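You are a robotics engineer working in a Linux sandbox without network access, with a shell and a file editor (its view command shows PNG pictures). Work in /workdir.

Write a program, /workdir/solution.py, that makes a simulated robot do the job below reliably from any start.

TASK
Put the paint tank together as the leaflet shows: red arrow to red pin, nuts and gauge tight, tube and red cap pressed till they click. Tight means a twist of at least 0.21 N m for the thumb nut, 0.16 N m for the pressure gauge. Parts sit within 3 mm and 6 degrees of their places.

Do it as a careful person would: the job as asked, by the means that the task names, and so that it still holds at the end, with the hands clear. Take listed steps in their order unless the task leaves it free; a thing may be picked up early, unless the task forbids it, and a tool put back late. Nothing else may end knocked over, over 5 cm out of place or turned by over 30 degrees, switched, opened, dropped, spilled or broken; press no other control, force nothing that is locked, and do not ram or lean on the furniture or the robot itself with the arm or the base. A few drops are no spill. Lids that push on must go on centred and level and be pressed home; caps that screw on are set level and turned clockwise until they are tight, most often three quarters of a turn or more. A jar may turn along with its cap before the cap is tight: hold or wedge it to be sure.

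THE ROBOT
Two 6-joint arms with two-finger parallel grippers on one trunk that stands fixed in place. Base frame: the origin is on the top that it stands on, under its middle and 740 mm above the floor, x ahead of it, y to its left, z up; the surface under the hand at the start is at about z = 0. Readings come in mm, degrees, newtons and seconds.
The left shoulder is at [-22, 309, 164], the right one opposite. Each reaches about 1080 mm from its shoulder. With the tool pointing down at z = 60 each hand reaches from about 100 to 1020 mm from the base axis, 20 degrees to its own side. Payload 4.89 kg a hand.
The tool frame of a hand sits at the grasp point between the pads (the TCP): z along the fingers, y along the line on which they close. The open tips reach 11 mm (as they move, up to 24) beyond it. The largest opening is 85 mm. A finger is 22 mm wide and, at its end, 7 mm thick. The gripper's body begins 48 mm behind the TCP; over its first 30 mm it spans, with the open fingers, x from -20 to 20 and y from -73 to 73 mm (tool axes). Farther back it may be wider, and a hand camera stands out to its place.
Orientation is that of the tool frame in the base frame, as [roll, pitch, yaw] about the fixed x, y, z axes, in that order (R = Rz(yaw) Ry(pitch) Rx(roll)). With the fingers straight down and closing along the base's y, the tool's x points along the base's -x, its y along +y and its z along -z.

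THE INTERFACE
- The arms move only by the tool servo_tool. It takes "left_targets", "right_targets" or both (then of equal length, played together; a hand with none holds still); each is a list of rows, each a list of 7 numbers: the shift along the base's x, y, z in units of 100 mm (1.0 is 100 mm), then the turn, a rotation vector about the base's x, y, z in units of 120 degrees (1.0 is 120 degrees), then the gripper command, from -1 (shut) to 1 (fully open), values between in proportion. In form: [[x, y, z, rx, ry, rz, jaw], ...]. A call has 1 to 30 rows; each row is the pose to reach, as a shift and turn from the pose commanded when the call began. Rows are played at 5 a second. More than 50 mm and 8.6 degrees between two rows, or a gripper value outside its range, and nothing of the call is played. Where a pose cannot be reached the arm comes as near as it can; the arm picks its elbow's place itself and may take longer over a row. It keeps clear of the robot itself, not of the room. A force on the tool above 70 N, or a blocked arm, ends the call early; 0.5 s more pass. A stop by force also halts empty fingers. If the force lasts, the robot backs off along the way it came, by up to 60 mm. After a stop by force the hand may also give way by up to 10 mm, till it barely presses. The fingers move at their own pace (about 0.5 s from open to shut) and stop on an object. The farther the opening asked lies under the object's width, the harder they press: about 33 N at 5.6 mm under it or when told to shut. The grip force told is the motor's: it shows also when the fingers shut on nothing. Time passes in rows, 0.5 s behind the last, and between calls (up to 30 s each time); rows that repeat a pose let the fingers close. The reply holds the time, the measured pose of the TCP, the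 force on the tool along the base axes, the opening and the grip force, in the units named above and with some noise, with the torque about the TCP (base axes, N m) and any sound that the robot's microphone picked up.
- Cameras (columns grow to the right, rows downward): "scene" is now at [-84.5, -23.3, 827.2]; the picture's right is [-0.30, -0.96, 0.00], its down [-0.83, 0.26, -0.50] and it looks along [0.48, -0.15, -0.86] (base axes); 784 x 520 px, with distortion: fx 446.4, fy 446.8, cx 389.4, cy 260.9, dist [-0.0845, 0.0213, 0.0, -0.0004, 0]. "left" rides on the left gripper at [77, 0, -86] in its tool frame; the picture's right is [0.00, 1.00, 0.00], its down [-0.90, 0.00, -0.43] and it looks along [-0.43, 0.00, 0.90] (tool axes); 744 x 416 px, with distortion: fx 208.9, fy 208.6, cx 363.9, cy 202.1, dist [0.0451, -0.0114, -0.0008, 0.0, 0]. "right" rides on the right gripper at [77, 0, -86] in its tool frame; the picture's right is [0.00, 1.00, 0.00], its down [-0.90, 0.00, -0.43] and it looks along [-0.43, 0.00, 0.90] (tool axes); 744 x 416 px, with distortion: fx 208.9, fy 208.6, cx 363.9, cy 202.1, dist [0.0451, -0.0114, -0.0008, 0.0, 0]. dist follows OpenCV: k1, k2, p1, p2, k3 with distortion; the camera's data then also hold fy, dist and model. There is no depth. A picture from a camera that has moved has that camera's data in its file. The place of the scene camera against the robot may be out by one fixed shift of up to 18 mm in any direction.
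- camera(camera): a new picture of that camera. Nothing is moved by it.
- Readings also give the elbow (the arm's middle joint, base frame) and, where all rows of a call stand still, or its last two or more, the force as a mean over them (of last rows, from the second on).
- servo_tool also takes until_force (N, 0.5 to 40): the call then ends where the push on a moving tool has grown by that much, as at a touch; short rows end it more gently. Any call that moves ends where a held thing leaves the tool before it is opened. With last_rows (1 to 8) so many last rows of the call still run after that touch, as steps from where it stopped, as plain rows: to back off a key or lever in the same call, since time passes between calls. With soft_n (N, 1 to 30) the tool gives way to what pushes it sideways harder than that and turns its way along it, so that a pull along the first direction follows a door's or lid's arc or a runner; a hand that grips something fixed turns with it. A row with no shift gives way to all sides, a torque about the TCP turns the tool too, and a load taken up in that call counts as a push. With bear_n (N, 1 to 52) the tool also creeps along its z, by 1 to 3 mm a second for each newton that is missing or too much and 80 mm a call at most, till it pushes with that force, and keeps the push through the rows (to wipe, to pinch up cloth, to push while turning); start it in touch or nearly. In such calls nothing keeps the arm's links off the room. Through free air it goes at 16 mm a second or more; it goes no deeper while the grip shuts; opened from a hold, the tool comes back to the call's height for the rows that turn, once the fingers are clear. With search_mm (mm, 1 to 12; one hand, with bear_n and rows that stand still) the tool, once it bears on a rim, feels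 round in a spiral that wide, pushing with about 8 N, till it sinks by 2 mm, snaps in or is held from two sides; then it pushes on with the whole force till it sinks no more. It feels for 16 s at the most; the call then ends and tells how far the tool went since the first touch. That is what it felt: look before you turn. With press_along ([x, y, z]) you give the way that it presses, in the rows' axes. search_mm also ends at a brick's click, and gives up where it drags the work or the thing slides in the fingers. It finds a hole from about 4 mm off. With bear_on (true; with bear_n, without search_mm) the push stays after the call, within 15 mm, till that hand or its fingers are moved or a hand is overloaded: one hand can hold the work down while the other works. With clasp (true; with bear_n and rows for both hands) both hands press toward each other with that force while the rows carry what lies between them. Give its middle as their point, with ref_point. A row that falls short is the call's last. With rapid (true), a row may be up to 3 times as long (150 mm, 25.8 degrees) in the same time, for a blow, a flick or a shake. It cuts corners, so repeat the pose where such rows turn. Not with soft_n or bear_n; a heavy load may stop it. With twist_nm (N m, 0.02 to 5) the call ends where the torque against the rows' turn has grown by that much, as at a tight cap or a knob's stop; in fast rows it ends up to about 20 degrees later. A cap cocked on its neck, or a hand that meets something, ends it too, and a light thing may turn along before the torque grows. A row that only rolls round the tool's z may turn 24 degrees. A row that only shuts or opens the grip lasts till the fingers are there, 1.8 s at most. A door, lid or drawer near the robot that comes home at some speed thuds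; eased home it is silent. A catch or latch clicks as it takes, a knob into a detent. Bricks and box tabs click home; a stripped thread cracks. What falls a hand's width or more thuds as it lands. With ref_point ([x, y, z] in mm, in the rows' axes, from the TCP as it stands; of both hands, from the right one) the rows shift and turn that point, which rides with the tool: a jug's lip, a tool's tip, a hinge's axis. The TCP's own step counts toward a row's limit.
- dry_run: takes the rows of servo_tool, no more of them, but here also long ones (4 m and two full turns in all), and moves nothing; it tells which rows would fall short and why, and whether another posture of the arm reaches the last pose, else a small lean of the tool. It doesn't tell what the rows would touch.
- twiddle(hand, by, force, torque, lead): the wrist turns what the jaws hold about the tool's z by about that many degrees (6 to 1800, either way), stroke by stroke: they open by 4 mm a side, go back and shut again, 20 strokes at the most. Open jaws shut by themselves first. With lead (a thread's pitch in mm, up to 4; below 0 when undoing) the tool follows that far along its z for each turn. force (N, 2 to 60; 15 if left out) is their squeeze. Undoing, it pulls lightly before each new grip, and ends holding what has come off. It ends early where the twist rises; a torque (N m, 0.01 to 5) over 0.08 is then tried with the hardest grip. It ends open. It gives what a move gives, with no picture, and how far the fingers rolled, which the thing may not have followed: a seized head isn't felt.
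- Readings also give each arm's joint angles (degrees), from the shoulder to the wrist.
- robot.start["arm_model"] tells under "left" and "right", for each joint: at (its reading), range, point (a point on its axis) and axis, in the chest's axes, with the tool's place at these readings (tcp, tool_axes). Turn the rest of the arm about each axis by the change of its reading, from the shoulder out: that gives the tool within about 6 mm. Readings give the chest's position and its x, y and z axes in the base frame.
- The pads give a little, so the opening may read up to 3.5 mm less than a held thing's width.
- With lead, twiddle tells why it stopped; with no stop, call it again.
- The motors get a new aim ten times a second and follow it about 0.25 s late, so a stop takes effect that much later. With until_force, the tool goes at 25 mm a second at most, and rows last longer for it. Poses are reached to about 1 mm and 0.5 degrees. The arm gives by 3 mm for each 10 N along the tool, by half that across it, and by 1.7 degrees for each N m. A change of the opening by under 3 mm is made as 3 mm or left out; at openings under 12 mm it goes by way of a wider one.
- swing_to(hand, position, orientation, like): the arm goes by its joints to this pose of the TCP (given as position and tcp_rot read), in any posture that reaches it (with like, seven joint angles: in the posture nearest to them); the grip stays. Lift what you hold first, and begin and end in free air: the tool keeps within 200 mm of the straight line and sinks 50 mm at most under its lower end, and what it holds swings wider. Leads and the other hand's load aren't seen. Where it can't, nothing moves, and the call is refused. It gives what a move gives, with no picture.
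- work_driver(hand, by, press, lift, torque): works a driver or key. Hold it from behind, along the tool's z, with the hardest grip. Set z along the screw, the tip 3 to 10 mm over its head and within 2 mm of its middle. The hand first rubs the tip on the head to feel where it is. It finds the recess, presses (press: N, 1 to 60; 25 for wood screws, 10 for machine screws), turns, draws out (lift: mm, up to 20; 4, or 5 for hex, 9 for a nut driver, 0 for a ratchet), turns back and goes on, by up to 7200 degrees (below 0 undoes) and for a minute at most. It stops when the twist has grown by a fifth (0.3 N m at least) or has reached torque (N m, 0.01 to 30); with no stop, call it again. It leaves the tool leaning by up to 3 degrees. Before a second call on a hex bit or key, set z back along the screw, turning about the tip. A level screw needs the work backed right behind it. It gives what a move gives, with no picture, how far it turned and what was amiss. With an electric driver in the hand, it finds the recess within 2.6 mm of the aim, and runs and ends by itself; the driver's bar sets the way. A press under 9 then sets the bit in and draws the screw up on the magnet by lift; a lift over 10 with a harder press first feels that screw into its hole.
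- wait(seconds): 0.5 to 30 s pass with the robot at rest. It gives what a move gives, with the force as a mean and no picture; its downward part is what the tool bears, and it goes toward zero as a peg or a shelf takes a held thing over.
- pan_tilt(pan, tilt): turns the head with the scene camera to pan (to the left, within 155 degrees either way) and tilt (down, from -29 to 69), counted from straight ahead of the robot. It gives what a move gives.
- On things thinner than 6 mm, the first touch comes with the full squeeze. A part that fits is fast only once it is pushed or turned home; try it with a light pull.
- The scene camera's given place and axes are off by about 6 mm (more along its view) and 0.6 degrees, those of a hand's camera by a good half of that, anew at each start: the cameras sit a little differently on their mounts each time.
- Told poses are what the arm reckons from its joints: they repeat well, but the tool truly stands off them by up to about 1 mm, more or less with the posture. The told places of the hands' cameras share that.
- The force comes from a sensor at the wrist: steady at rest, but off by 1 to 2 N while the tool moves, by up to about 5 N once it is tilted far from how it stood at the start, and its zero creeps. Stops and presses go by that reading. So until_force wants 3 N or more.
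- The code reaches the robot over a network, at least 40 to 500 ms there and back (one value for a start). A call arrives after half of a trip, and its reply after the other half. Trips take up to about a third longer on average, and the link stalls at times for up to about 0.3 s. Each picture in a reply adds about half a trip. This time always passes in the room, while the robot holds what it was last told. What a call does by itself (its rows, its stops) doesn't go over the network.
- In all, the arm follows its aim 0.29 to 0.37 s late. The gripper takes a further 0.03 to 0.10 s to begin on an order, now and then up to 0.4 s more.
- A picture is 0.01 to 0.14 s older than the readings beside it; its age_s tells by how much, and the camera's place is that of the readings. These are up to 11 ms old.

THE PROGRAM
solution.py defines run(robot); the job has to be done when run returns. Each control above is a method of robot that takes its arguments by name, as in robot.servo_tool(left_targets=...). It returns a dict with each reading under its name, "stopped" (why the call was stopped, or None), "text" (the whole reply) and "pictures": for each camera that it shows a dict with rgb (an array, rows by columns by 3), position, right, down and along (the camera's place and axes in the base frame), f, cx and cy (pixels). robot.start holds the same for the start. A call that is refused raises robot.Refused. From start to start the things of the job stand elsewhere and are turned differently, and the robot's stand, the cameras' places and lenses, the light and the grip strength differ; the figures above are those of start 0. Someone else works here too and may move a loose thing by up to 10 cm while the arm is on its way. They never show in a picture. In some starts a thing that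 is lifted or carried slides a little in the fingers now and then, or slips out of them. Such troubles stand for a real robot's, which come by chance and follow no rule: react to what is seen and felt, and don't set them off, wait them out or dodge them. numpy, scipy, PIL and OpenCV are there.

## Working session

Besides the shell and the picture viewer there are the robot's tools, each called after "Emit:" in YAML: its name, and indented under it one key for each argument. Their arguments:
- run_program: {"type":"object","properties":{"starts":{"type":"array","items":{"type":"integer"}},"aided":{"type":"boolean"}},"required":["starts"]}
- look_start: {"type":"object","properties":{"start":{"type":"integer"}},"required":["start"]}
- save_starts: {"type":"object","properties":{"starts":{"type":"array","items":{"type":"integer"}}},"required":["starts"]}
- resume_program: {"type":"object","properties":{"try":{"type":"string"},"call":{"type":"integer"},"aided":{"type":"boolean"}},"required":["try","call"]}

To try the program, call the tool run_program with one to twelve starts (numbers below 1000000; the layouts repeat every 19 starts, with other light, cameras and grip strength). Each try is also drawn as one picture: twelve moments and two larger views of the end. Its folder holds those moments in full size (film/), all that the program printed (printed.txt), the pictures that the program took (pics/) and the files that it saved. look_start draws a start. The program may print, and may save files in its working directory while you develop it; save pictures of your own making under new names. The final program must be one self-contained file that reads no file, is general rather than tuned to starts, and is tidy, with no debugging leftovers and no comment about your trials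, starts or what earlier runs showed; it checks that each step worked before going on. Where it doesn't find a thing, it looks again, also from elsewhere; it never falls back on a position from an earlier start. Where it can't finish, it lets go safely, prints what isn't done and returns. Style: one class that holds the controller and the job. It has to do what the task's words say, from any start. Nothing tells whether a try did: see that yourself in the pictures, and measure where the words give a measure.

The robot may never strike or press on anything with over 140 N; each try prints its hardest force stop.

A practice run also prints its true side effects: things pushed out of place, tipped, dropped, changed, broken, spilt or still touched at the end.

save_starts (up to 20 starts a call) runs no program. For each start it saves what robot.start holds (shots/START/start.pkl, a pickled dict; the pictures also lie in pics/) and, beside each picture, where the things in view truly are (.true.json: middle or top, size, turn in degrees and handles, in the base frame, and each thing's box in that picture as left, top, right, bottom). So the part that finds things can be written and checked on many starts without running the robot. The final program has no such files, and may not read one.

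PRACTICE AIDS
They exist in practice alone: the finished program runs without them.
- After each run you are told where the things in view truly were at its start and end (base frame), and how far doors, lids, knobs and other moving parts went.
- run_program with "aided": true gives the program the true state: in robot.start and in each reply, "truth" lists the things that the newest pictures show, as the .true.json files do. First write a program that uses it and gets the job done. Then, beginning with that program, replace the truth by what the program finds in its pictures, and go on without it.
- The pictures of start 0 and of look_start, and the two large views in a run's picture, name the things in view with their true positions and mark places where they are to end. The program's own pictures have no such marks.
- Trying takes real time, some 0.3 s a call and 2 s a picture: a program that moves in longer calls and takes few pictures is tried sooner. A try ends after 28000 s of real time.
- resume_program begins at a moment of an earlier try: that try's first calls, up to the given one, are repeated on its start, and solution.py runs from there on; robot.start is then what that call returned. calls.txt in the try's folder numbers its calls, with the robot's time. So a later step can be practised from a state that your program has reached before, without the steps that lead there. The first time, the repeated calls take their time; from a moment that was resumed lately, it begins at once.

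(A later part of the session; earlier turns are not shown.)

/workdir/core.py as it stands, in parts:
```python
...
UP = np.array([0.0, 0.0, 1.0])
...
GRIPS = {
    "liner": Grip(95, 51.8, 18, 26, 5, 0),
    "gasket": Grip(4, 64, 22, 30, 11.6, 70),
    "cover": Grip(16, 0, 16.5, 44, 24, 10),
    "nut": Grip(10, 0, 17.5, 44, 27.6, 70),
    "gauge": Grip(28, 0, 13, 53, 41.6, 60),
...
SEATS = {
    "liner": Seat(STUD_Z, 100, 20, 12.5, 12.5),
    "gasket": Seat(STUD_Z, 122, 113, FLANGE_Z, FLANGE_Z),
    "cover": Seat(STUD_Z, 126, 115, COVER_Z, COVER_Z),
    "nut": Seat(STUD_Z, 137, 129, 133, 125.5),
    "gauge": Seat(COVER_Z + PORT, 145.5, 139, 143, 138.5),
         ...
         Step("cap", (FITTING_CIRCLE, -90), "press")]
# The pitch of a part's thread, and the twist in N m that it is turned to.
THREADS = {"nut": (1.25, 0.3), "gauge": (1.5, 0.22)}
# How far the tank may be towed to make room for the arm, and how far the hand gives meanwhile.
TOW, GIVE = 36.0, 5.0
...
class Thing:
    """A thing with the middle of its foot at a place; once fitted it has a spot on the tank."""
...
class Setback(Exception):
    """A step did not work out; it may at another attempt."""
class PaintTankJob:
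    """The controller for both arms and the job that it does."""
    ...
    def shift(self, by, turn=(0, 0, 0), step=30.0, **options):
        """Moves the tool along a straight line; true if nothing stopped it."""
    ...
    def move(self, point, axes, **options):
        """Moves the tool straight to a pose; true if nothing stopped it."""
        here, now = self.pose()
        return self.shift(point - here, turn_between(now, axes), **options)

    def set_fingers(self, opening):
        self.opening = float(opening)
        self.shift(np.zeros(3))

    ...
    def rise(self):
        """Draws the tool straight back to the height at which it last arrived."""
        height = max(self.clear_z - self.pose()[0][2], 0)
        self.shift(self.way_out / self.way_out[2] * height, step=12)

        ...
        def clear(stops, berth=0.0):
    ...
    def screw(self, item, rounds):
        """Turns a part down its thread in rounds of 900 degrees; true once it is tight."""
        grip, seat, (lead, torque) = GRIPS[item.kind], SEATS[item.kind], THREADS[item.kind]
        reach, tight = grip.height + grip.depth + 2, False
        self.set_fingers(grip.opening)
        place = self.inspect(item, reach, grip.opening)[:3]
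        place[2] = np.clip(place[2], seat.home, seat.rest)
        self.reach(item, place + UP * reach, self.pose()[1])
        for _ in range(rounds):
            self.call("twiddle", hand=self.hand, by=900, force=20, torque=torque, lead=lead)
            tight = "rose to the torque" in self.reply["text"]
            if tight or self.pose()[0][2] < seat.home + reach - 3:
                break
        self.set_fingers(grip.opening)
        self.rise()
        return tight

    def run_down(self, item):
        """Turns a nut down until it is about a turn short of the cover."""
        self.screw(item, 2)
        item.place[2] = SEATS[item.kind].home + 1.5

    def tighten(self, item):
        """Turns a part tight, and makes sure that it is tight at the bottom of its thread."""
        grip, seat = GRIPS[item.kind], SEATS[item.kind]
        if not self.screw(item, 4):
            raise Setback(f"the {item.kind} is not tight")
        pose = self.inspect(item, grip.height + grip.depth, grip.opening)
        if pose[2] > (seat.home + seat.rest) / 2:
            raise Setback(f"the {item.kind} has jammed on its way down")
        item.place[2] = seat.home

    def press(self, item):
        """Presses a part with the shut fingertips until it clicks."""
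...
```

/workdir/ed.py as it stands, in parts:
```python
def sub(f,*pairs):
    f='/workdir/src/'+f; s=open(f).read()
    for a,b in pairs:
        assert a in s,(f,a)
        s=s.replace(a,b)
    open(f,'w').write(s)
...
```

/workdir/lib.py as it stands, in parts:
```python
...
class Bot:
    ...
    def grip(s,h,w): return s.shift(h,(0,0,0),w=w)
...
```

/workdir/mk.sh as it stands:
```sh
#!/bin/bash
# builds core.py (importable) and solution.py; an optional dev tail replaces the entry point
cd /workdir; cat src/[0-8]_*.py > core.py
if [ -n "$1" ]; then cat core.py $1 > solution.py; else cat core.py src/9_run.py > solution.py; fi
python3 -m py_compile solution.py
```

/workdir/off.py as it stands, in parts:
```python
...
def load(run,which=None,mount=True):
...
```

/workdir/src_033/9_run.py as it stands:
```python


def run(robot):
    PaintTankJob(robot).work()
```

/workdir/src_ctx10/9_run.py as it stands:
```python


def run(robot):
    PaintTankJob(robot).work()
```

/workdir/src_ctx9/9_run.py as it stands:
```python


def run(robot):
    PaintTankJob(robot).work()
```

```bash
cd /workdir && cat > probe_base.py <<'E'
import numpy as np
from scipy.spatial.transform import Rotation as R
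class P:
    def __init__(s,robot): s.robot=robot; s.r=robot.wait(seconds=0.5)
    def pose(s): return np.array(s.r['right_position'],float), R.from_euler('xyz',s.r['right_tcp_rot'],degrees=True)
    def note(s):
        x=[l[:110] for l in s.r['text'].split('\n') if l.startswith(('heard','stopped','fingers rolled','strokes'))]
        if x: print('     ',x,flush=True)
    def go(s,by,turn,opening,step=25,still=0,**k):
        by,turn=np.array(by,float),np.array(turn,float)
        n=max(1,int(np.ceil(max(np.linalg.norm(by)/step,np.linalg.norm(turn)/8))))
        rows=[[*(by*i/n/100),*(turn*i/n/120),2*opening/85-1] for i in list(range(1,n+1))+[n]*still]
        s.r=s.robot.servo_tool(right_targets=rows,**k); s.note()
    def to(s,p,opening,yaw=0,**k):
        down=R.from_matrix(np.diag([-1.,1,-1]))
        here,now=s.pose(); s.go(np.array(p)-here,(R.from_euler('z',yaw,degrees=True)*down*now.inv()).as_rotvec(degrees=True),opening,**k)
    def truth(s,x,y,name):
        t=s.robot.camera(camera='right').get('truth'); t=t.get('things',[]) if isinstance(t,dict) else t or []
        return [a['yaw'] for a in t if name in a['name'] and np.hypot(a['centre'][0]-x,a['centre'][1]-y)<15]
    def onto(s,x,y,z,op,yaw):
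        s.to((x,y,240),op,yaw); s.to((x,y,z+12),op,yaw,step=10); s.to((x,y,z),op,yaw,step=3,until_force=8)
    def cw(s,d,op=0,**k): s.go((0,0,0),(0,0,-d),op,**k)
    def off(s,z,op): s.cw(0,op); s.go((0,0,240-z),(0,0,0),op,step=12)
E
cat probe_base.py - > solution.py <<'E'
def run(robot):
    p=P(robot)
    for name,x,y,z,op,yaw,n in [('nut',383.5,-89.5,155,44,0,8),('gauge',328,-191,183,56,90,11)]:
        p.onto(x,y,z,op,yaw); print(name,'found at',p.truth(x,y,name))
        p.cw(0); p.cw(0,still=3); p.cw(-40); print('  backed',p.truth(x,y,name),'w',p.r['right_grip_width'],'grip',p.r['right_grip_force'])
        for b in range(n):
            T=[]
            for i in range(10): p.cw(1); T.append(p.r['right_wrist_torque'][2])
            print('  true',p.truth(x,y,name),'mean %.3f'%np.mean(T),T,'w',p.r['right_grip_width'],flush=True)
        p.off(z,op)
    for name,x,y,z,op,yaw in [('nut',383,-201,155,44,0),('nut',271.5,-201,155,44,0)]:
        p.onto(x,y,z,op,yaw); print(name,x,y,'found at',p.truth(x,y,name))
        for tq in (0.45,0.6,0.9):
            p.cw(0); p.cw(0,still=3); p.cw(-55); p.cw(0,op); p.to((x,y,z),op,yaw); a=p.truth(x,y,name)
            t0=p.r['time_s']; p.r=robot.twiddle(hand='right',by=200,force=20,torque=tq,lead=1.25); p.note()
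            print('  torque',tq,'from',a,'to',p.truth(x,y,name),'took %.0f'%(p.r['time_s']-t0),flush=True)
            p.cw(0,op); p.to((x,y,z),op,yaw)
        p.off(z,op)
E
cp solution.py probe_048.py
```

```text
(no output)
```

Emit:
resume_program:
  try: "045_start102"
  call: 400
  aided: true

```text
start 102: the program ran to its end; ended at 1713 s after 302 calls; force stops 0; side effects: none; picture: runs/048_start102/film.png
truly, at the start (base frame, mm): tank liner middle [470.0, -317.0, 51.0], turned -91.0 degrees; rubber gasket middle [246.0, -377.0, 4.0], turned -84.0 degrees; tank cover middle [433.0, 75.0, 20.0], turned -90.0 degrees; thumb nut middle [160.0, 18.0, 8.0], turned 88.0 degrees; thumb nut middle [278.0, 55.0, 8.0], turned -138.0 degrees; thumb nut middle [511.0, -191.0, 8.0], turned 66.0 degrees; thumb nut middle [233.0, -7.0, 8.0], turned 122.0 degrees; pressure gauge middle [460.0, -460.0, 49.0], turned -89.0 degrees; pickup tube middle [530.0, -458.0, 77.0], turned -89.0 degrees; regulator cap middle [359.0, -430.0, 10.0], turned 140.0 degrees; fitting block middle [495.0, -459.0, 20.0], turned -89.0 degrees; leaflet middle [645.0, -165.0, 133.0], turned -91.0 degrees; paint tank middle [328.0, -145.0, 71.0], turned -90.0 degrees
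truly, at the end (base frame, mm): tank cover middle [315.0, -209.0, 140.0], turned -63.0 degrees; thumb nut middle [340.0, -135.0, 134.0], turned 32.0 degrees; thumb nut middle [290.0, -285.0, 134.0], turned 178.0 degrees; thumb nut middle [240.0, -185.0, 134.0], turned 67.0 degrees; thumb nut middle [390.0, -235.0, 134.0], turned 154.0 degrees; pressure gauge middle [336.0, -251.0, 157.0], turned -105.0 degrees; pickup tube middle [315.0, -209.0, 97.0], turned 101.0 degrees; regulator cap middle [294.0, -167.0, 158.0], turned 157.0 degrees; paint tank middle [315.0, -210.0, 71.0], turned -64.0 degrees; mangled spike middle [438.0, 460.0, 46.0], turned -90.0 degrees; leaflet middle [645.0, -165.0, 133.0], turned -91.0 degrees; fitting block middle [495.0, -459.0, 20.0], turned -89.0 degrees; mangled spike middle [258.0, 460.0, 46.0], turned -90.0 degrees; short shutter middle [348.0, 600.0, 67.0], turned -90.0 degrees
0.48, 0.36, 0.48, 0.43, 0.32, 0.33, 0.37] w 28.1
  true [12.0] mean 0.340 [0.4, 0.41, 0.37, 0.36, 0.34, 0.34, 0.3, 0.33, 0.23, 0.32] w 28.1
  true [11.0] mean 0.208 [0.26, 0.23, 0.28, 0.22, 0.24, 0.18, 0.18, 0.17, 0.17, 0.15] w 27.1
  true [9.0] mean 0.298 [0.08, 0.06, 0.12, 0.24, 0.3, 0.36, 0.41, 0.43, 0.46, 0.52] w 26.8
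  true [5.0] mean 0.492 [0.54, 0.51, 0.51, 0.53, 0.52, 0.51, 0.44, 0.46, 0.43, 0.47] w 27.6
gauge found at [-142.0]
  backed [-102.0] w 41.5 grip 32.2
  true [-112.0] mean 0.036 [0.03, 0.03, 0.03, 0.05, 0.03, 0.03, 0.03, 0.03, 0.05, 0.05] w 41.5
  true [-122.0] mean 0.033 [0.02, 0.04, 0.03, 0.05, 0.03, 0.02, 0.03, 0.05, 0.04, 0.02] w 41.5
  true [-131.0] mean 0.068 [0.04, 0.04, 0.05, 0.05, 0.06, 0.07, 0.08, 0.08, 0.09, 0.12] w 41.5
  true [-141.0] mean 0.179 [0.13, 0.15, 0.15, 0.16, 0.18, 0.17, 0.19, 0.2, 0.23, 0.23] w 41.5
  true [-151.0] mean 0.284 [0.24, 0.25, 0.27, 0.28, 0.3, 0.3, 0.31, 0.29, 0.3, 0.3] w 41.5
  true [-153.0] mean 0.528 [0.28, 0.59, 0.57, 0.48, 0.48, 0.47, 0.53, 0.59, 0.6, 0.69] w 41.2
  true [-153.0] mean 0.746 [0.76, 0.8, 0.83, 0.83, 0.77, 0.76, 0.73, 0.65, 0.67, 0.66] w 41.5
  true [-153.0] mean 0.609 [0.59, 0.5, 0.48, 0.51, 0.55, 0.61, 0.67, 0.65, 0.72, 0.81] w 41.2
  true [-153.0] mean 0.698 [0.82, 0.82, 0.76, 0.75, 0.73, 0.66, 0.69, 0.67, 0.64, 0.44] w 41.5
  true [-153.0] mean 0.648 [0.46, 0.48, 0.54, 0.57, 0.62, 0.7, 0.72, 0.79, 0.8, 0.8] w 41.5
  true [-153.0] mean 0.648 [0.77, 0.77, 0.74, 0.65, 0.63, 0.67, 0.66, 0.63, 0.47, 0.49] w 41.5
nut 383 -201 found at [147.0]
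      ['fingers rolled: 76.0', 'strokes: 3', 'stopped: the twist at the wrist rose to the torque asked for']
  torque 0.45 from [-159.0] to [135.0] took 17
      ['fingers rolled: 77.0', 'strokes: 3', 'stopped: the twist at the wrist rose to the torque asked for']
  torque 0.6 from [-170.0] to [131.0] took 16
      ['fingers rolled: 140.0', 'strokes: 2', 'stopped: the grip shut on nothing']
  torque 0.9 from [161.0] to [] took 27
      ['stopped in row 3 (right hand): the force on the tool changed by as much as was asked; the commanded pose now l']
nut 271.5 -201 found at []
      ['fingers rolled: 0.0', 'strokes: 0', 'stopped: the jaws are shut, and hold nothing']
  torque 0.45 from [] to [] took 3
      ['fingers rolled: 0.0', 'strokes: 0', 'stopped: the jaws are shut, and hold nothing']
  torque 0.6 from [] to [] took 3
      ['fingers rolled: 0.0', 'strokes: 0', 'stopped: the jaws are shut, and hold nothing']
  torque 0.9 from [] to [] took 3
```

```bash
cd /workdir && cp final_044.py solution.py && cat runs/048_start102/printed.txt
```

```text
nut found at [19.0]
  backed [40.0] w 26.8 grip 29.2
  true [31.0] mean 0.211 [0.17, 0.07, 0.09, 0.2, 0.24, 0.26, 0.26, 0.17, 0.31, 0.34] w 26.8
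  true [23.0] mean 0.344 [0.36, 0.33, 0.25, 0.23, 0.32, 0.4, 0.37, 0.47, 0.42, 0.29] w 26.8
  true [18.0] mean 0.468 [0.46, 0.32, 0.54, 0.51, 0.38, 0.52, 0.54, 0.51, 0.46, 0.44] w 27.1
  true [14.0] mean 0.403 [0.43, 0.35, 0.48, 0.48, 0.36, 0.48, 0.43, 0.32, 0.33, 0.37] w 28.1
  true [12.0] mean 0.340 [0.4, 0.41, 0.37, 0.36, 0.34, 0.34, 0.3, 0.33, 0.23, 0.32] w 28.1
  true [11.0] mean 0.208 [0.26, 0.23, 0.28, 0.22, 0.24, 0.18, 0.18, 0.17, 0.17, 0.15] w 27.1
  true [9.0] mean 0.298 [0.08, 0.06, 0.12, 0.24, 0.3, 0.36, 0.41, 0.43, 0.46, 0.52] w 26.8
  true [5.0] mean 0.492 [0.54, 0.51, 0.51, 0.53, 0.52, 0.51, 0.44, 0.46, 0.43, 0.47] w 27.6
gauge found at [-142.0]
  backed [-102.0] w 41.5 grip 32.2
  true [-112.0] mean 0.036 [0.03, 0.03, 0.03, 0.05, 0.03, 0.03, 0.03, 0.03, 0.05, 0.05] w 41.5
  true [-122.0] mean 0.033 [0.02, 0.04, 0.03, 0.05, 0.03, 0.02, 0.03, 0.05, 0.04, 0.02] w 41.5
  true [-131.0] mean 0.068 [0.04, 0.04, 0.05, 0.05, 0.06, 0.07, 0.08, 0.08, 0.09, 0.12] w 41.5
  true [-141.0] mean 0.179 [0.13, 0.15, 0.15, 0.16, 0.18, 0.17, 0.19, 0.2, 0.23, 0.23] w 41.5
  true [-151.0] mean 0.284 [0.24, 0.25, 0.27, 0.28, 0.3, 0.3, 0.31, 0.29, 0.3, 0.3] w 41.5
  true [-153.0] mean 0.528 [0.28, 0.59, 0.57, 0.48, 0.48, 0.47, 0.53, 0.59, 0.6, 0.69] w 41.2
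  true [-153.0] mean 0.746 [0.76, 0.8, 0.83, 0.83, 0.77, 0.76, 0.73, 0.65, 0.67, 0.66] w 41.5
  true [-153.0] mean 0.609 [0.59, 0.5, 0.48, 0.51, 0.55, 0.61, 0.67, 0.65, 0.72, 0.81] w 41.2
  true [-153.0] mean 0.698 [0.82, 0.82, 0.76, 0.75, 0.73, 0.66, 0.69, 0.67, 0.64, 0.44] w 41.5
  true [-153.0] mean 0.648 [0.46, 0.48, 0.54, 0.57, 0.62, 0.7, 0.72, 0.79, 0.8, 0.8] w 41.5
  true [-153.0] mean 0.648 [0.77, 0.77, 0.74, 0.65, 0.63, 0.67, 0.66, 0.63, 0.47, 0.49] w 41.5
nut 383 -201 found at [147.0]
      ['fingers rolled: 76.0', 'strokes: 3', 'stopped: the twist at the wrist rose to the torque asked for']
  torque 0.45 from [-159.0] to [135.0] took 17
      ['fingers rolled: 77.0', 'strokes: 3', 'stopped: the twist at the wrist rose to the torque asked for']
  torque 0.6 from [-170.0] to [131.0] took 16
      ['fingers rolled: 140.0', 'strokes: 2', 'stopped: the grip shut on nothing']
  torque 0.9 from [161.0] to [] took 27
      ['stopped in row 3 (right hand): the force on the tool changed by as much as was asked; the commanded pose now l']
nut 271.5 -201 found at []
      ['fingers rolled: 0.0', 'strokes: 0', 'stopped: the jaws are shut, and hold nothing']
  torque 0.45 from [] to [] took 3
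      ['fingers rolled: 0.0', 'strokes: 0', 'stopped: the jaws are shut, and hold nothing']
  torque 0.6 from [] to [] took 3
      ['fingers rolled: 0.0', 'strokes: 0', 'stopped: the jaws are shut, and hold nothing']
  torque 0.9 from [] to [] took 3
```

```bash
cd /workdir
ls runs/048_start102/pics | tail -12; python - <<'E'
import glob,json
for f in sorted(glob.glob('runs/048_start102/pics/*.true.json'))[-32:]:
    t=json.load(open(f)); t=t.get('things',[]) if isinstance(t,dict) else t
    print(f[-20:],[(a['name'][-5:],a['centre'][:2],a['yaw'],a['tilt']) for a in t if 'tank' in a['name'] and 'liner' not in a['name'] or 'nut' in a['name']])
E
grep -n twiddle runs/048_start102/calls.txt | tail -8
```

```text
728_right.json
728_right.png
730_right.json
730_right.png
738_right.json
738_right.png
740_right.json
740_right.png
748_right.json
748_right.png
750_right.json
750_right.png
319:319 1180.4 s twiddle
320:320 1206.3 s twiddle
641:641 1579.8 s twiddle
651:651 1608.7 s twiddle
661:661 1648.5 s twiddle
677:677 1679.5 s twiddle
687:687 1693.4 s twiddle
697:697 1707.0 s twiddle
```

```bash
cd /workdir && ls runs/048_start102/pics | grep png | tail -16 | tr '\n' ' '; python - <<'E'
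import glob,cv2,numpy as np
F=sorted(glob.glob('runs/048_start102/pics/*_right.png'))[-13:-5]
ims=[]
for f in F:
    im=cv2.resize(cv2.imread(f),(620,347)); cv2.putText(im,f[-13:],(5,22),0,.8,(0,0,255),2); ims.append(im)
cv2.imwrite('pics/a.png',np.vstack([np.hstack(ims[i:i+2]) for i in range(0,8,2)]))
E
sed -n '632,665p' runs/048_start102/calls.txt | tr '\n' ';'
```

```text
667_right.png 678_right.png 685_right.png 691_right.png 693_right.png 701_right.png 703_right.png 711_right.png 714_right.png 722_right.png 728_right.png 730_right.png 738_right.png 740_right.png 748_right.png 750_right.png 632 1551.7 s servo_tool;633 1553.2 s servo_tool;634 1553.3 s camera;635 1555.2 s servo_tool;636 1556.7 s servo_tool;637 1559.0 s servo_tool;638 1560.5 s servo_tool;639 1562.7 s servo_tool;640 1562.8 s camera;641 1579.8 s twiddle;642 1580.0 s camera;643 1581.6 s servo_tool;644 1584.6 s servo_tool;645 1585.7 s servo_tool;646 1587.3 s servo_tool;647 1589.4 s servo_tool;648 1591.0 s servo_tool;649 1593.1 s servo_tool;650 1593.2 s camera;651 1608.7 s twiddle;652 1608.8 s camera;653 1610.5 s servo_tool;654 1613.6 s servo_tool;655 1614.8 s servo_tool;656 1616.3 s servo_tool;657 1618.5 s servo_tool;658 1619.6 s servo_tool;659 1621.8 s servo_tool;660 1621.9 s camera;661 1648.5 s twiddle;662 1648.6 s camera;663 1650.0 s servo_tool;664 1653.4 s servo_tool;665 1654.4 s servo_tool;
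```

View /workdir/pics/a.png

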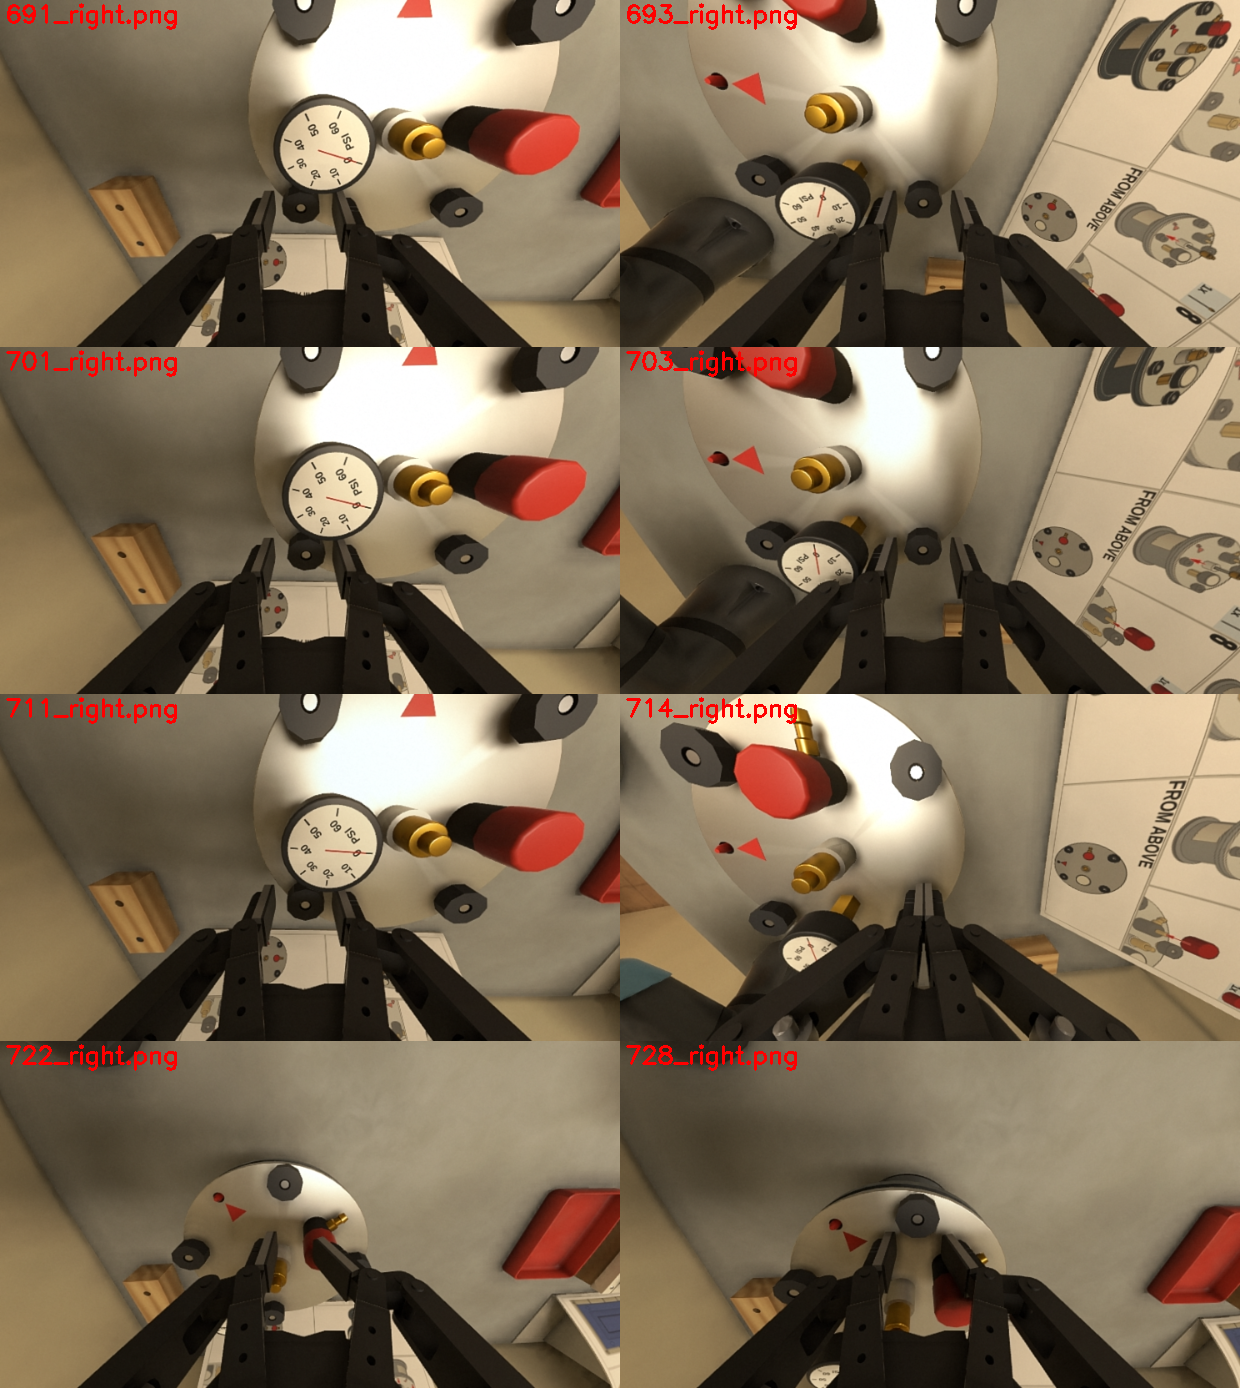

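```bash
cd /workdir && cp -r src src_044 && python - <<'E'
from ed import sub
sub('0_head.py',('''# The pitch of a part's thread, and the twist in N m that it is turned to.
THREADS = {"nut": (1.25, 0.3), "gauge": (1.5, 0.22)}
''','''# The pitch of a part's thread, and the twist in N m from which it counts as tight.
THREADS = {"nut": (1.25, 0.21), "gauge": (1.5, 0.16)}
'''))
sub('6_job.py',('''in rounds of 900 degrees; true once it is tight."""
        grip, seat, (lead, torque) = GRIPS[item.kind], SEATS[item.kind], THREADS[item.kind]
        reach, tight = grip.height + grip.depth + 2, False
''','''in rounds of 900 degrees; true once the twist rises."""
        grip, seat, (lead, tight) = GRIPS[item.kind], SEATS[item.kind], THREADS[item.kind]
        reach, risen = grip.height + grip.depth + 2, False
'''),('''force=20, torque=torque, lead=lead)
            tight = "rose to the torque" in self.reply["text"]
            if tight or self.pose()[0][2] < seat.home + reach - 3:
                break
        self.set_fingers(grip.opening)
        self.rise()
        return tight
''','''force=20, torque=1.4 * tight, lead=lead)
            risen = "rose to the torque" in self.reply["text"]
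            if risen or self.pose()[0][2] < seat.home + reach - 3:
                break
        self.set_fingers(grip.opening)
        return risen

    def firm_up(self, item, goal):
        """Turns a part on with the hardest grip toward a twist, and gives the most that it held.

        A single reading may be a mere jolt, so the median of several steps counts.
        """
        self.move(self.pose()[0], self.heading)
        self.set_fingers(0)
        twists, held = [], 0.0
        while held < goal and len(twists) < 24:
            self.shift(np.zeros(3), -1.5 * UP)
            twists.append(self.reading("wrist_torque")[2])
            if len(twists) >= 5:
                held = max(held, np.median(twists[-5:]))
        self.set_fingers(GRIPS[item.kind].opening)
        return held
'''),('''        self.screw(item, 2)
''','''        self.screw(item, 2)
        self.rise()
'''),('''        grip, seat = GRIPS[item.kind], SEATS[item.kind]
        if not self.screw(item, 4):
            raise Setback(f"the {item.kind} is not tight")
''','''        grip, seat, tight = GRIPS[item.kind], SEATS[item.kind], THREADS[item.kind][1]
        twist = self.firm_up(item, 1.7 * tight) if self.screw(item, 4) else 0.0
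        self.rise()
        if twist < 1.15 * tight:
            raise Setback(f"the {item.kind} is not tight")
'''),('''has jammed on its way down")
        item.place[2] = seat.home
''','''has jammed on its way down")
        item.place[2] = seat.home
        print(f"the {item.kind} is tight at {twist:.2f} N m")
'''))
E
./mk.sh && python smoke.py; awk 'length>100' src/*.py
cat core.py probe_base.py - > solution.py <<'E'
def run(robot):
    p=P(robot); J=PaintTankJob.__new__(PaintTankJob)
    J.robot,J.hand,J.held,J.snapped=robot,'right',None,False
    old=J.reading; T=[]
    def reading(name,hand=None):
        v=old(name,hand)
        if name=='wrist_torque': T.append(float(v[2]))
        return v
    J.reading=reading
    L=[('nut',272,-89,154,44,0),('nut',383,-201,154,44,10),('nut',383.5,-89.5,154,44,0),('nut',271.5,-201,154,44,10)]
    for name,x,y,z,op,yaw in L+[('gauge',328,-191,182,53,90)]+L:
        p.onto(x,y,z,op,yaw); a=p.truth(x,y,name)
        J.reply,J.opening,J.heading=p.r,op,p.pose()[1].as_matrix(); T.clear()
        held=J.firm_up(Thing(name,(x,y,0)),1.7*THREADS[name][1]); p.r=J.reply
        print(name,x,y,a,'->',p.truth(x,y,name),'held %.2f'%held,T,flush=True)
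        p.off(z,op)
    p.to((390,-290,450),85)
E
```

```text
smoke ok
```

Emit:
resume_program:
  try: "045_start102"
  call: 400
  aided: true

```text
start 102: the program ran to its end; ended at 1538 s after 177 calls; force stops 0; side effects: none; picture: runs/049_start102/film.png
truly, at the start (base frame, mm): tank liner middle [470.0, -317.0, 51.0], turned -91.0 degrees; rubber gasket middle [246.0, -377.0, 4.0], turned -84.0 degrees; tank cover middle [433.0, 75.0, 20.0], turned -90.0 degrees; thumb nut middle [160.0, 18.0, 8.0], turned 88.0 degrees; thumb nut middle [278.0, 55.0, 8.0], turned -138.0 degrees; thumb nut middle [511.0, -191.0, 8.0], turned 66.0 degrees; thumb nut middle [233.0, -7.0, 8.0], turned 122.0 degrees; pressure gauge middle [460.0, -460.0, 49.0], turned -89.0 degrees; pickup tube middle [530.0, -458.0, 77.0], turned -89.0 degrees; regulator cap middle [359.0, -430.0, 10.0], turned 140.0 degrees; fitting block middle [495.0, -459.0, 20.0], turned -89.0 degrees; leaflet middle [645.0, -165.0, 133.0], turned -91.0 degrees; paint tank middle [328.0, -145.0, 71.0], turned -90.0 degrees
truly, at the end (base frame, mm): tank cover middle [327.0, -145.0, 140.0], turned -90.0 degrees; thumb nut middle [383.0, -90.0, 134.0], turned 15.0 degrees; thumb nut middle [271.0, -201.0, 134.0], turned 144.0 degrees; thumb nut middle [272.0, -89.0, 134.0], turned 36.0 degrees; thumb nut middle [382.0, -202.0, 134.0], turned 137.0 degrees; pressure gauge middle [327.0, -192.0, 157.0], turned -149.0 degrees; pickup tube middle [327.0, -145.0, 97.0], turned 75.0 degrees; regulator cap middle [327.0, -98.0, 158.0], turned 103.0 degrees; mangled spike middle [438.0, 460.0, 46.0], turned -90.0 degrees; mangled spike middle [258.0, 460.0, 46.0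], turned -90.0 degrees; short shutter middle [348.0, 600.0, 67.0], turned -90.0 degrees; paint tank middle [327.0, -145.0, 71.0], turned -90.0 degrees
nut 272 -89 [40.0] -> [38.0] held 0.49 [0.63, 0.59, 0.42, 0.49, 0.49]
nut 383 -201 [148.0] -> [139.0] held 0.36 [0.1, 0.09, 0.14, 0.32, 0.31, 0.29, 0.29, 0.25, 0.42, 0.38, 0.36]
nut 383.5 -89.5 [19.0] -> [17.0] held 0.43 [0.33, 0.29, 0.29, 0.24, 0.24, 0.21, 0.17, 0.16, 0.05, 0.01, 0.23, 0.33, 0.43, 0.45, 0.52]
nut 271.5 -201 [151.0] -> [148.0] held 0.37 [0.23, 0.3, 0.31, 0.4, 0.37, 0.38]
gauge 328 -191 [-142.0] -> [-149.0] held 0.30 [0.28, 0.27, 0.31, 0.32, 0.3]
nut 272 -89 [38.0] -> [36.0] held 0.53 [0.54, 0.55, 0.53, 0.52, 0.45]
nut 383 -201 [139.0] -> [137.0] held 0.38 [0.26, 0.28, 0.2, 0.22, 0.19, 0.19, 0.13, 0.02, 0.13, 0.27, 0.38, 0.4, 0.47]
nut 383.5 -89.5 [17.0] -> [15.0] held 0.39 [0.38, 0.33, 0.33, 0.32, 0.28, 0.22, 0.23, 0.23, 0.2, 0.15, 0.07, 0.13, 0.3, 0.39, 0.43, 0.52]
nut 271.5 -201 [148.0] -> [144.0] held 0.39 [0.14, -0.03, 0.2, 0.26, 0.31, 0.4, 0.39, 0.34, 0.54]
```

```bash
cd /workdir && ./mk.sh && cat runs/049_start102/printed.txt
```

```text
nut 272 -89 [40.0] -> [38.0] held 0.49 [0.63, 0.59, 0.42, 0.49, 0.49]
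nut 383 -201 [148.0] -> [139.0] held 0.36 [0.1, 0.09, 0.14, 0.32, 0.31, 0.29, 0.29, 0.25, 0.42, 0.38, 0.36]
nut 383.5 -89.5 [19.0] -> [17.0] held 0.43 [0.33, 0.29, 0.29, 0.24, 0.24, 0.21, 0.17, 0.16, 0.05, 0.01, 0.23, 0.33, 0.43, 0.45, 0.52]
nut 271.5 -201 [151.0] -> [148.0] held 0.37 [0.23, 0.3, 0.31, 0.4, 0.37, 0.38]
gauge 328 -191 [-142.0] -> [-149.0] held 0.30 [0.28, 0.27, 0.31, 0.32, 0.3]
nut 272 -89 [38.0] -> [36.0] held 0.53 [0.54, 0.55, 0.53, 0.52, 0.45]
nut 383 -201 [139.0] -> [137.0] held 0.38 [0.26, 0.28, 0.2, 0.22, 0.19, 0.19, 0.13, 0.02, 0.13, 0.27, 0.38, 0.4, 0.47]
nut 383.5 -89.5 [17.0] -> [15.0] held 0.39 [0.38, 0.33, 0.33, 0.32, 0.28, 0.22, 0.23, 0.23, 0.2, 0.15, 0.07, 0.13, 0.3, 0.39, 0.43, 0.52]
nut 271.5 -201 [148.0] -> [144.0] held 0.39 [0.14, -0.03, 0.2, 0.26, 0.31, 0.4, 0.39, 0.34, 0.54]
```

```bash
cd /workdir && sed -i 's/self.firm_up(item, 1.7 \* tight)/self.firm_up(item, 1.8 * tight)/' src/6_job.py && ./mk.sh && python smoke.py && awk 'length>100' solution.py; cp solution.py final_050.py; diff final_044.py final_050.py
```

```text
smoke ok
148,149c148,149
< # The pitch of a part's thread, and the twist in N m that it is turned to.
< THREADS = {"nut": (1.25, 0.3), "gauge": (1.5, 0.22)}
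---
> # The pitch of a part's thread, and the twist in N m from which it counts as tight.
> THREADS = {"nut": (1.25, 0.21), "gauge": (1.5, 0.16)}
1523,1525c1523,1525
<         """Turns a part down its thread in rounds of 900 degrees; true once it is tight."""
<         grip, seat, (lead, torque) = GRIPS[item.kind], SEATS[item.kind], THREADS[item.kind]
<         reach, tight = grip.height + grip.depth + 2, False
---
>         """Turns a part down its thread in rounds of 900 degrees; true once the twist rises."""
>         grip, seat, (lead, tight) = GRIPS[item.kind], SEATS[item.kind], THREADS[item.kind]
>         reach, risen = grip.height + grip.depth + 2, False
1531,1533c1531,1533
<             self.call("twiddle", hand=self.hand, by=900, force=20, torque=torque, lead=lead)
<             tight = "rose to the torque" in self.reply["text"]
<             if tight or self.pose()[0][2] < seat.home + reach - 3:
---
>             self.call("twiddle", hand=self.hand, by=900, force=20, torque=1.4 * tight, lead=lead)
>             risen = "rose to the torque" in self.reply["text"]
>             if risen or self.pose()[0][2] < seat.home + reach - 3:
1536,1537c1536,1552
<         self.rise()
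<         return tight
---
>         return risen
> 
>     def firm_up(self, item, goal):
>         """Turns a part on with the hardest grip toward a twist, and gives the most that it held.
> 
>         A single reading may be a mere jolt, so the median of several steps counts.
>         """
>         self.move(self.pose()[0], self.heading)
>         self.set_fingers(0)
>         twists, held = [], 0.0
>         while held < goal and len(twists) < 24:
>             self.shift(np.zeros(3), -1.5 * UP)
>             twists.append(self.reading("wrist_torque")[2])
>             if len(twists) >= 5:
>                 held = max(held, np.median(twists[-5:]))
>         self.set_fingers(GRIPS[item.kind].opening)
>         return held
1541a1557
>         self.rise()
1546,1547c1562,1565
<         grip, seat = GRIPS[item.kind], SEATS[item.kind]
<         if not self.screw(item, 4):
---
>         grip, seat, tight = GRIPS[item.kind], SEATS[item.kind], THREADS[item.kind][1]
>         twist = self.firm_up(item, 1.8 * tight) if self.screw(item, 4) else 0.0
>         self.rise()
>         if twist < 1.15 * tight:
1552a1571
>         print(f"the {item.kind} is tight at {twist:.2f} N m")
```

Emit:
run_program:
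  starts: [95,96,97,98,112,113]

```text
start 95: the program ran to its end; ended at 1422 s after 472 calls; force stops 0; side effects: none; picture: runs/050_start95/film.png
truly, at the start (base frame, mm): tank liner middle [452.0, -336.0, 51.0], turned -94.0 degrees; rubber gasket middle [298.0, -346.0, 4.0], turned -95.0 degrees; tank cover middle [416.0, 100.0, 20.0], turned 95.0 degrees; thumb nut middle [118.0, -73.0, 8.0], turned -32.0 degrees; thumb nut middle [221.0, 14.0, 8.0], turned 167.0 degrees; thumb nut middle [281.0, 128.0, 8.0], turned -12.0 degrees; thumb nut middle [281.0, -5.0, 8.0], turned -165.0 degrees; pressure gauge middle [476.0, -448.0, 49.0], turned -113.0 degrees; pickup tube middle [541.0, -475.0, 77.0], turned -113.0 degrees; regulator cap middle [241.0, -479.0, 10.0], turned -131.0 degrees; fitting block middle [508.0, -461.0, 20.0], turned -113.0 degrees; paint tank middle [328.0, -145.0, 71.0], turned -90.0 degrees; leaflet middle [645.0, -176.0, 133.0], turned -89.0 degrees
truly, at the end (base frame, mm): tank liner middle [327.0, -146.0, 63.0], turned -10.0 degrees; rubber gasket middle [328.0, -146.0, 116.0], turned -138.0 degrees; tank cover middle [328.0, -145.0, 140.0], turned -91.0 degrees; thumb nut middle [383.0, -202.0, 134.0], turned -60.0 degrees; thumb nut middle [384.0, -90.0, 134.0], turned 147.0 degrees; thumb nut middle [271.0, -201.0, 134.0], turned -90.0 degrees; thumb nut middle [272.0, -89.0, 134.0], turned -135.0 degrees; pressure gauge middle [327.0, -192.0, 157.0], turned -147.0 degrees; pickup tube middle [328.0, -145.0, 97.0], turned 54.0 degrees; regulator cap middle [328.0, -98.0, 158.0], turned -125.0 degrees; mangled spike middle [438.0, 460.0, 46.0], turned -90.0 degrees; mangled spike middle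 [258.0, 460.0, 46.0], turned -90.0 degrees; paint tank middle [327.0, -146.0, 71.0], turned -91.0 degrees; short shutter middle [348.0, 600.0, 67.0], turned -90.0 degrees
the nut is tight at 0.38 N m
the nut is tight at 0.47 N m
the nut is tight at 0.40 N m
the nut is tight at 0.45 N m
the gauge is tight at 0.30 N m

start 96: the program ran to its end; ended at 1537 s after 482 calls; force stops 0; side effects: none; picture: runs/050_start96/film.png
truly, at the start (base frame, mm): tank liner middle [458.0, -338.0, 51.0], turned -90.0 degrees; rubber gasket middle [313.0, -331.0, 4.0], turned -92.0 degrees; tank cover middle [373.0, 95.0, 20.0], turned -89.0 degrees; thumb nut middle [460.0, -67.0, 8.0], turned 84.0 degrees; thumb nut middle [199.0, -110.0, 8.0], turned 168.0 degrees; thumb nut middle [156.0, 178.0, 8.0], turned -59.0 degrees; thumb nut middle [474.0, -175.0, 8.0], turned 81.0 degrees; pressure gauge middle [433.0, -488.0, 49.0], turned -103.0 degrees; pickup tube middle [501.0, -503.0, 77.0], turned -103.0 degrees; regulator cap middle [121.0, -272.0, 10.0], turned 147.0 degrees; paint tank middle [328.0, -145.0, 71.0], turned -90.0 degrees; fitting block middle [467.0, -495.0, 20.0], turned -103.0 degrees; leaflet middle [637.0, -216.0, 133.0], turned -88.0 degrees
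truly, at the end (base frame, mm): tank liner middle [328.0, -146.0, 63.0], turned -4.0 degrees; rubber gasket middle [328.0, -147.0, 116.0], turned -119.0 degrees; tank cover middle [328.0, -147.0, 140.0], turned -91.0 degrees; thumb nut middle [271.0, -201.0, 134.0], turned -88.0 degrees; thumb nut middle [383.0, -202.0, 134.0], turned 179.0 degrees; thumb nut middle [272.0, -90.0, 134.0], turned -99.0 degrees; thumb nut middle [384.0, -91.0, 134.0], turned -74.0 degrees; pressure gauge middle [327.0, -194.0, 157.0], turned -137.0 degrees; pickup tube middle [328.0, -147.0, 97.0], turned -86.0 degrees; regulator cap middle [329.0, -100.0, 158.0], turned 129.0 degrees; mangled spike middle [438.0, 460.0, 46.0], turned -90.0 degrees; mangled spike middle [258.0, 460.0, 46.0], turned -90.0 degrees; short shutter middle [348.0, 600.0, 67.0], turned -90.0 degrees; paint tank middle [327.0, -146.0, 71.0], turned -91.0 degrees; leaflet middle [637.0, -216.0, 133.0], turned -88.0 degrees
the nut is tight at 0.40 N m
the nut is tight at 0.44 N m
the nut is tight at 0.44 N m
the nut is tight at 0.48 N m
the gauge is tight at 0.29 N m

start 97: the program ran to its end; ended at 1460 s after 511 calls; force stops 0; side effects: none; picture: runs/050_start97/film.png
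truly, at the start (base frame, mm): tank liner middle [455.0, -434.0, 51.0], turned -105.0 degrees; rubber gasket middle [303.0, -440.0, 4.0], turned -90.0 degrees; tank cover middle [415.0, -34.0, 20.0], turned -84.0 degrees; thumb nut middle [468.0, -225.0, 8.0], turned 163.0 degrees; thumb nut middle [499.0, -174.0, 8.0], turned -35.0 degrees; thumb nut middle [265.0, -3.0, 8.0], turned -1.0 degrees; thumb nut middle [451.0, -171.0, 8.0], turned 81.0 degrees; pressure gauge middle [407.0, -571.0, 49.0], turned -84.0 degrees; pickup tube middle [476.0, -563.0, 77.0], turned -84.0 degrees; regulator cap middle [152.0, -312.0, 10.0], turned -110.0 degrees; fitting block middle [442.0, -567.0, 20.0], turned -84.0 degrees; paint tank middle [328.0, -245.0, 71.0], turned -90.0 degrees; leaflet middle [649.0, -316.0, 133.0], turned -91.0 degrees; red scrap tray middle [378.0, 185.0, 14.0], turned -90.0 degrees
truly, at the end (base frame, mm): tank liner middle [327.0, -243.0, 63.0], turned -75.0 degrees; rubber gasket middle [327.0, -244.0, 116.0], turned -129.0 degrees; tank cover middle [327.0, -244.0, 140.0], turned -90.0 degrees; thumb nut middle [272.0, -188.0, 134.0], turned -26.0 degrees; thumb nut middle [383.0, -189.0, 134.0], turned -36.0 degrees; thumb nut middle [271.0, -300.0, 134.0], turned -81.0 degrees; thumb nut middle [382.0, -301.0, 134.0], turned 174.0 degrees; pressure gauge middle [327.0, -291.0, 157.0], turned -41.0 degrees; pickup tube middle [327.0, -244.0, 97.0], turned -74.0 degrees; regulator cap middle [328.0, -197.0, 158.0], turned -148.0 degrees; short shutter middle [348.0, 500.0, 67.0], turned -90.0 degrees; mangled spike middle [438.0, 360.0, 46.0], turned -90.0 degrees; paint tank middle [327.0, -244.0, 71.0], turned -91.0 degrees; mangled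 spike middle [258.0, 360.0, 46.0], turned -90.0 degrees; leaflet middle [649.0, -316.0, 133.0], turned -91.0 degrees; leaflet middle [642.0, 500.0, 133.0], turned -90.0 degrees
setback: the fingers missed the gasket
the nut is tight at 0.33 N m
the nut is tight at 0.52 N m
the nut is tight at 0.47 N m
the nut is tight at 0.41 N m
the gauge is tight at 0.30 N m

start 98: the program ran to its end; ended at 1468 s after 464 calls; force stops 0; side effects: none; picture: runs/050_start98/film.png
truly, at the start (base frame, mm): tank liner middle [460.0, -328.0, 51.0], turned -91.0 degrees; rubber gasket middle [275.0, -350.0, 4.0], turned 105.0 degrees; tank cover middle [433.0, 75.0, 20.0], turned -90.0 degrees; thumb nut middle [291.0, 131.0, 8.0], turned -130.0 degrees; thumb nut middle [181.0, -64.0, 8.0], turned 135.0 degrees; thumb nut middle [474.0, -103.0, 8.0], turned 87.0 degrees; thumb nut middle [197.0, 23.0, 8.0], turned -8.0 degrees; pressure gauge middle [493.0, -443.0, 49.0], turned -117.0 degrees; pickup tube middle [555.0, -474.0, 77.0], turned -117.0 degrees; regulator cap middle [147.0, -118.0, 10.0], turned -9.0 degrees; leaflet middle [644.0, -171.0, 133.0], turned -88.0 degrees; fitting block middle [524.0, -459.0, 20.0], turned -117.0 degrees; paint tank middle [328.0, -145.0, 71.0], turned -90.0 degrees
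truly, at the end (base frame, mm): tank liner middle [328.0, -146.0, 63.0], turned -20.0 degrees; rubber gasket middle [326.0, -147.0, 116.0], turned 48.0 degrees; tank cover middle [327.0, -146.0, 140.0], turned -90.0 degrees; thumb nut middle [271.0, -202.0, 134.0], turned 77.0 degrees; thumb nut middle [383.0, -203.0, 134.0], turned 123.0 degrees; thumb nut middle [272.0, -90.0, 134.0], turned -86.0 degrees; thumb nut middle [384.0, -91.0, 134.0], turned -61.0 degrees; pressure gauge middle [327.0, -193.0, 157.0], turned -162.0 degrees; pickup tube middle [327.0, -146.0, 97.0], turned -102.0 degrees; regulator cap middle [327.0, -99.0, 158.0], turned -9.0 degrees; mangled spike middle [438.0, 460.0, 46.0], turned -90.0 degrees; mangled spike middle [258.0, 460.0, 46.0], turned -90.0 degrees; short shutter middle [348.0, 600.0, 67.0], turned -90.0 degrees; paint tank middle [327.0, -146.0, 71.0], turned -90.0 degrees
the nut is tight at 0.38 N m
the nut is tight at 0.42 N m
the nut is tight at 0.40 N m
the nut is tight at 0.39 N m
the gauge is tight at 0.44 N m

start 112: the program ran to its end; ended at 1454 s after 469 calls; force stops 0; side effects: none; picture: runs/050_start112/film.png
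truly, at the start (base frame, mm): tank liner middle [454.0, -323.0, 51.0], turned -88.0 degrees; rubber gasket middle [266.0, -333.0, 4.0], turned -85.0 degrees; tank cover middle [433.0, 75.0, 20.0], turned -90.0 degrees; thumb nut middle [247.0, 53.0, 8.0], turned 39.0 degrees; thumb nut middle [306.0, 3.0, 8.0], turned 9.0 degrees; thumb nut middle [171.0, 123.0, 8.0], turned 109.0 degrees; thumb nut middle [271.0, 159.0, 8.0], turned 108.0 degrees; pressure gauge middle [474.0, -452.0, 49.0], turned -84.0 degrees; pickup tube middle [543.0, -444.0, 77.0], turned -84.0 degrees; regulator cap middle [238.0, -454.0, 10.0], turned -60.0 degrees; leaflet middle [642.0, -145.0, 133.0], turned -90.0 degrees; fitting block middle [508.0, -448.0, 20.0], turned -84.0 degrees; paint tank middle [328.0, -145.0, 71.0], turned -90.0 degrees; red scrap tray middle [378.0, 285.0, 14.0], turned -90.0 degrees
truly, at the end (base frame, mm): tank liner middle [328.0, -145.0, 63.0], turned -15.0 degrees; tank cover middle [328.0, -145.0, 140.0], turned -89.0 degrees; thumb nut middle [272.0, -201.0, 134.0], turned -29.0 degrees; thumb nut middle [271.0, -89.0, 134.0], turned -63.0 degrees; thumb nut middle [383.0, -201.0, 134.0], turned 39.0 degrees; thumb nut middle [383.0, -89.0, 134.0], turned 59.0 degrees; pressure gauge middle [328.0, -192.0, 157.0], turned -150.0 degrees; pickup tube middle [328.0, -145.0, 97.0], turned 82.0 degrees; regulator cap middle [327.0, -98.0, 158.0], turned -43.0 degrees; mangled spike middle [438.0, 460.0, 46.0], turned -90.0 degrees; mangled spike middle [258.0, 460.0, 46.0], turned -90.0 degrees; short shutter middle [348.0, 600.0, 67.0], turned -90.0 degrees; paint tank middle [327.0, -145.0, 71.0], turned -90.0 degrees
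the nut is tight at 0.31 N m
the nut is tight at 0.41 N m
the nut is tight at 0.39 N m
the nut is tight at 0.38 N m
the gauge is tight at 0.29 N m

start 113: the program ran to its end; ended at 1561 s after 538 calls; force stops 0; side effects: none; picture: runs/050_start113/film.png
truly, at the start (base frame, mm): tank liner middle [452.0, -330.0, 51.0], turned -94.0 degrees; rubber gasket middle [249.0, -361.0, 4.0], turned -86.0 degrees; tank cover middle [410.0, 71.0, 20.0], turned 177.0 degrees; thumb nut middle [487.0, -187.0, 8.0], turned 175.0 degrees; thumb nut middle [136.0, 69.0, 8.0], turned -121.0 degrees; thumb nut middle [150.0, -103.0, 8.0], turned -65.0 degrees; thumb nut middle [245.0, 112.0, 8.0], turned -113.0 degrees; pressure gauge middle [513.0, -437.0, 49.0], turned -91.0 degrees; pickup tube middle [583.0, -438.0, 77.0], turned -91.0 degrees; regulator cap middle [640.0, -500.0, 10.0], turned 77.0 degrees; leaflet middle [633.0, -138.0, 133.0], turned -91.0 degrees; fitting block middle [548.0, -437.0, 20.0], turned -91.0 degrees; paint tank middle [328.0, -145.0, 71.0], turned -90.0 degrees; red scrap tray middle [378.0, 285.0, 14.0], turned -90.0 degrees
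truly, at the end (base frame, mm): tank liner middle [328.0, -145.0, 63.0], turned -23.0 degrees; rubber gasket middle [327.0, -146.0, 116.0], turned -17.0 degrees; tank cover middle [328.0, -146.0, 140.0], turned -91.0 degrees; thumb nut middle [383.0, -202.0, 134.0], turned 36.0 degrees; thumb nut middle [384.0, -91.0, 134.0], turned -93.0 degrees; thumb nut middle [272.0, -89.0, 134.0], turned -120.0 degrees; thumb nut middle [271.0, -201.0, 134.0], turned 142.0 degrees; pressure gauge middle [327.0, -193.0, 157.0], turned -161.0 degrees; pickup tube middle [327.0, -146.0, 97.0], turned -119.0 degrees; regulator cap middle [328.0, -99.0, 158.0], turned 10.0 degrees; mangled spike middle [438.0, 460.0, 46.0], turned -90.0 degrees; mangled spike middle [258.0, 460.0, 46.0], turned -90.0 degrees; short shutter middle [348.0, 600.0, 67.0], turned -90.0 degrees; paint tank middle [327.0, -146.0, 71.0], turned -91.0 degrees
setback: the fingers missed the nut
the nut is tight at 0.27 N m
the nut is tight at 0.38 N m
the nut is tight at 0.38 N m
the nut is tight at 0.41 N m
the gauge is tight at 0.55 N m
```

```bash
cd /workdir; cmp solution.py final_050.py && echo same
```

```text
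same
```

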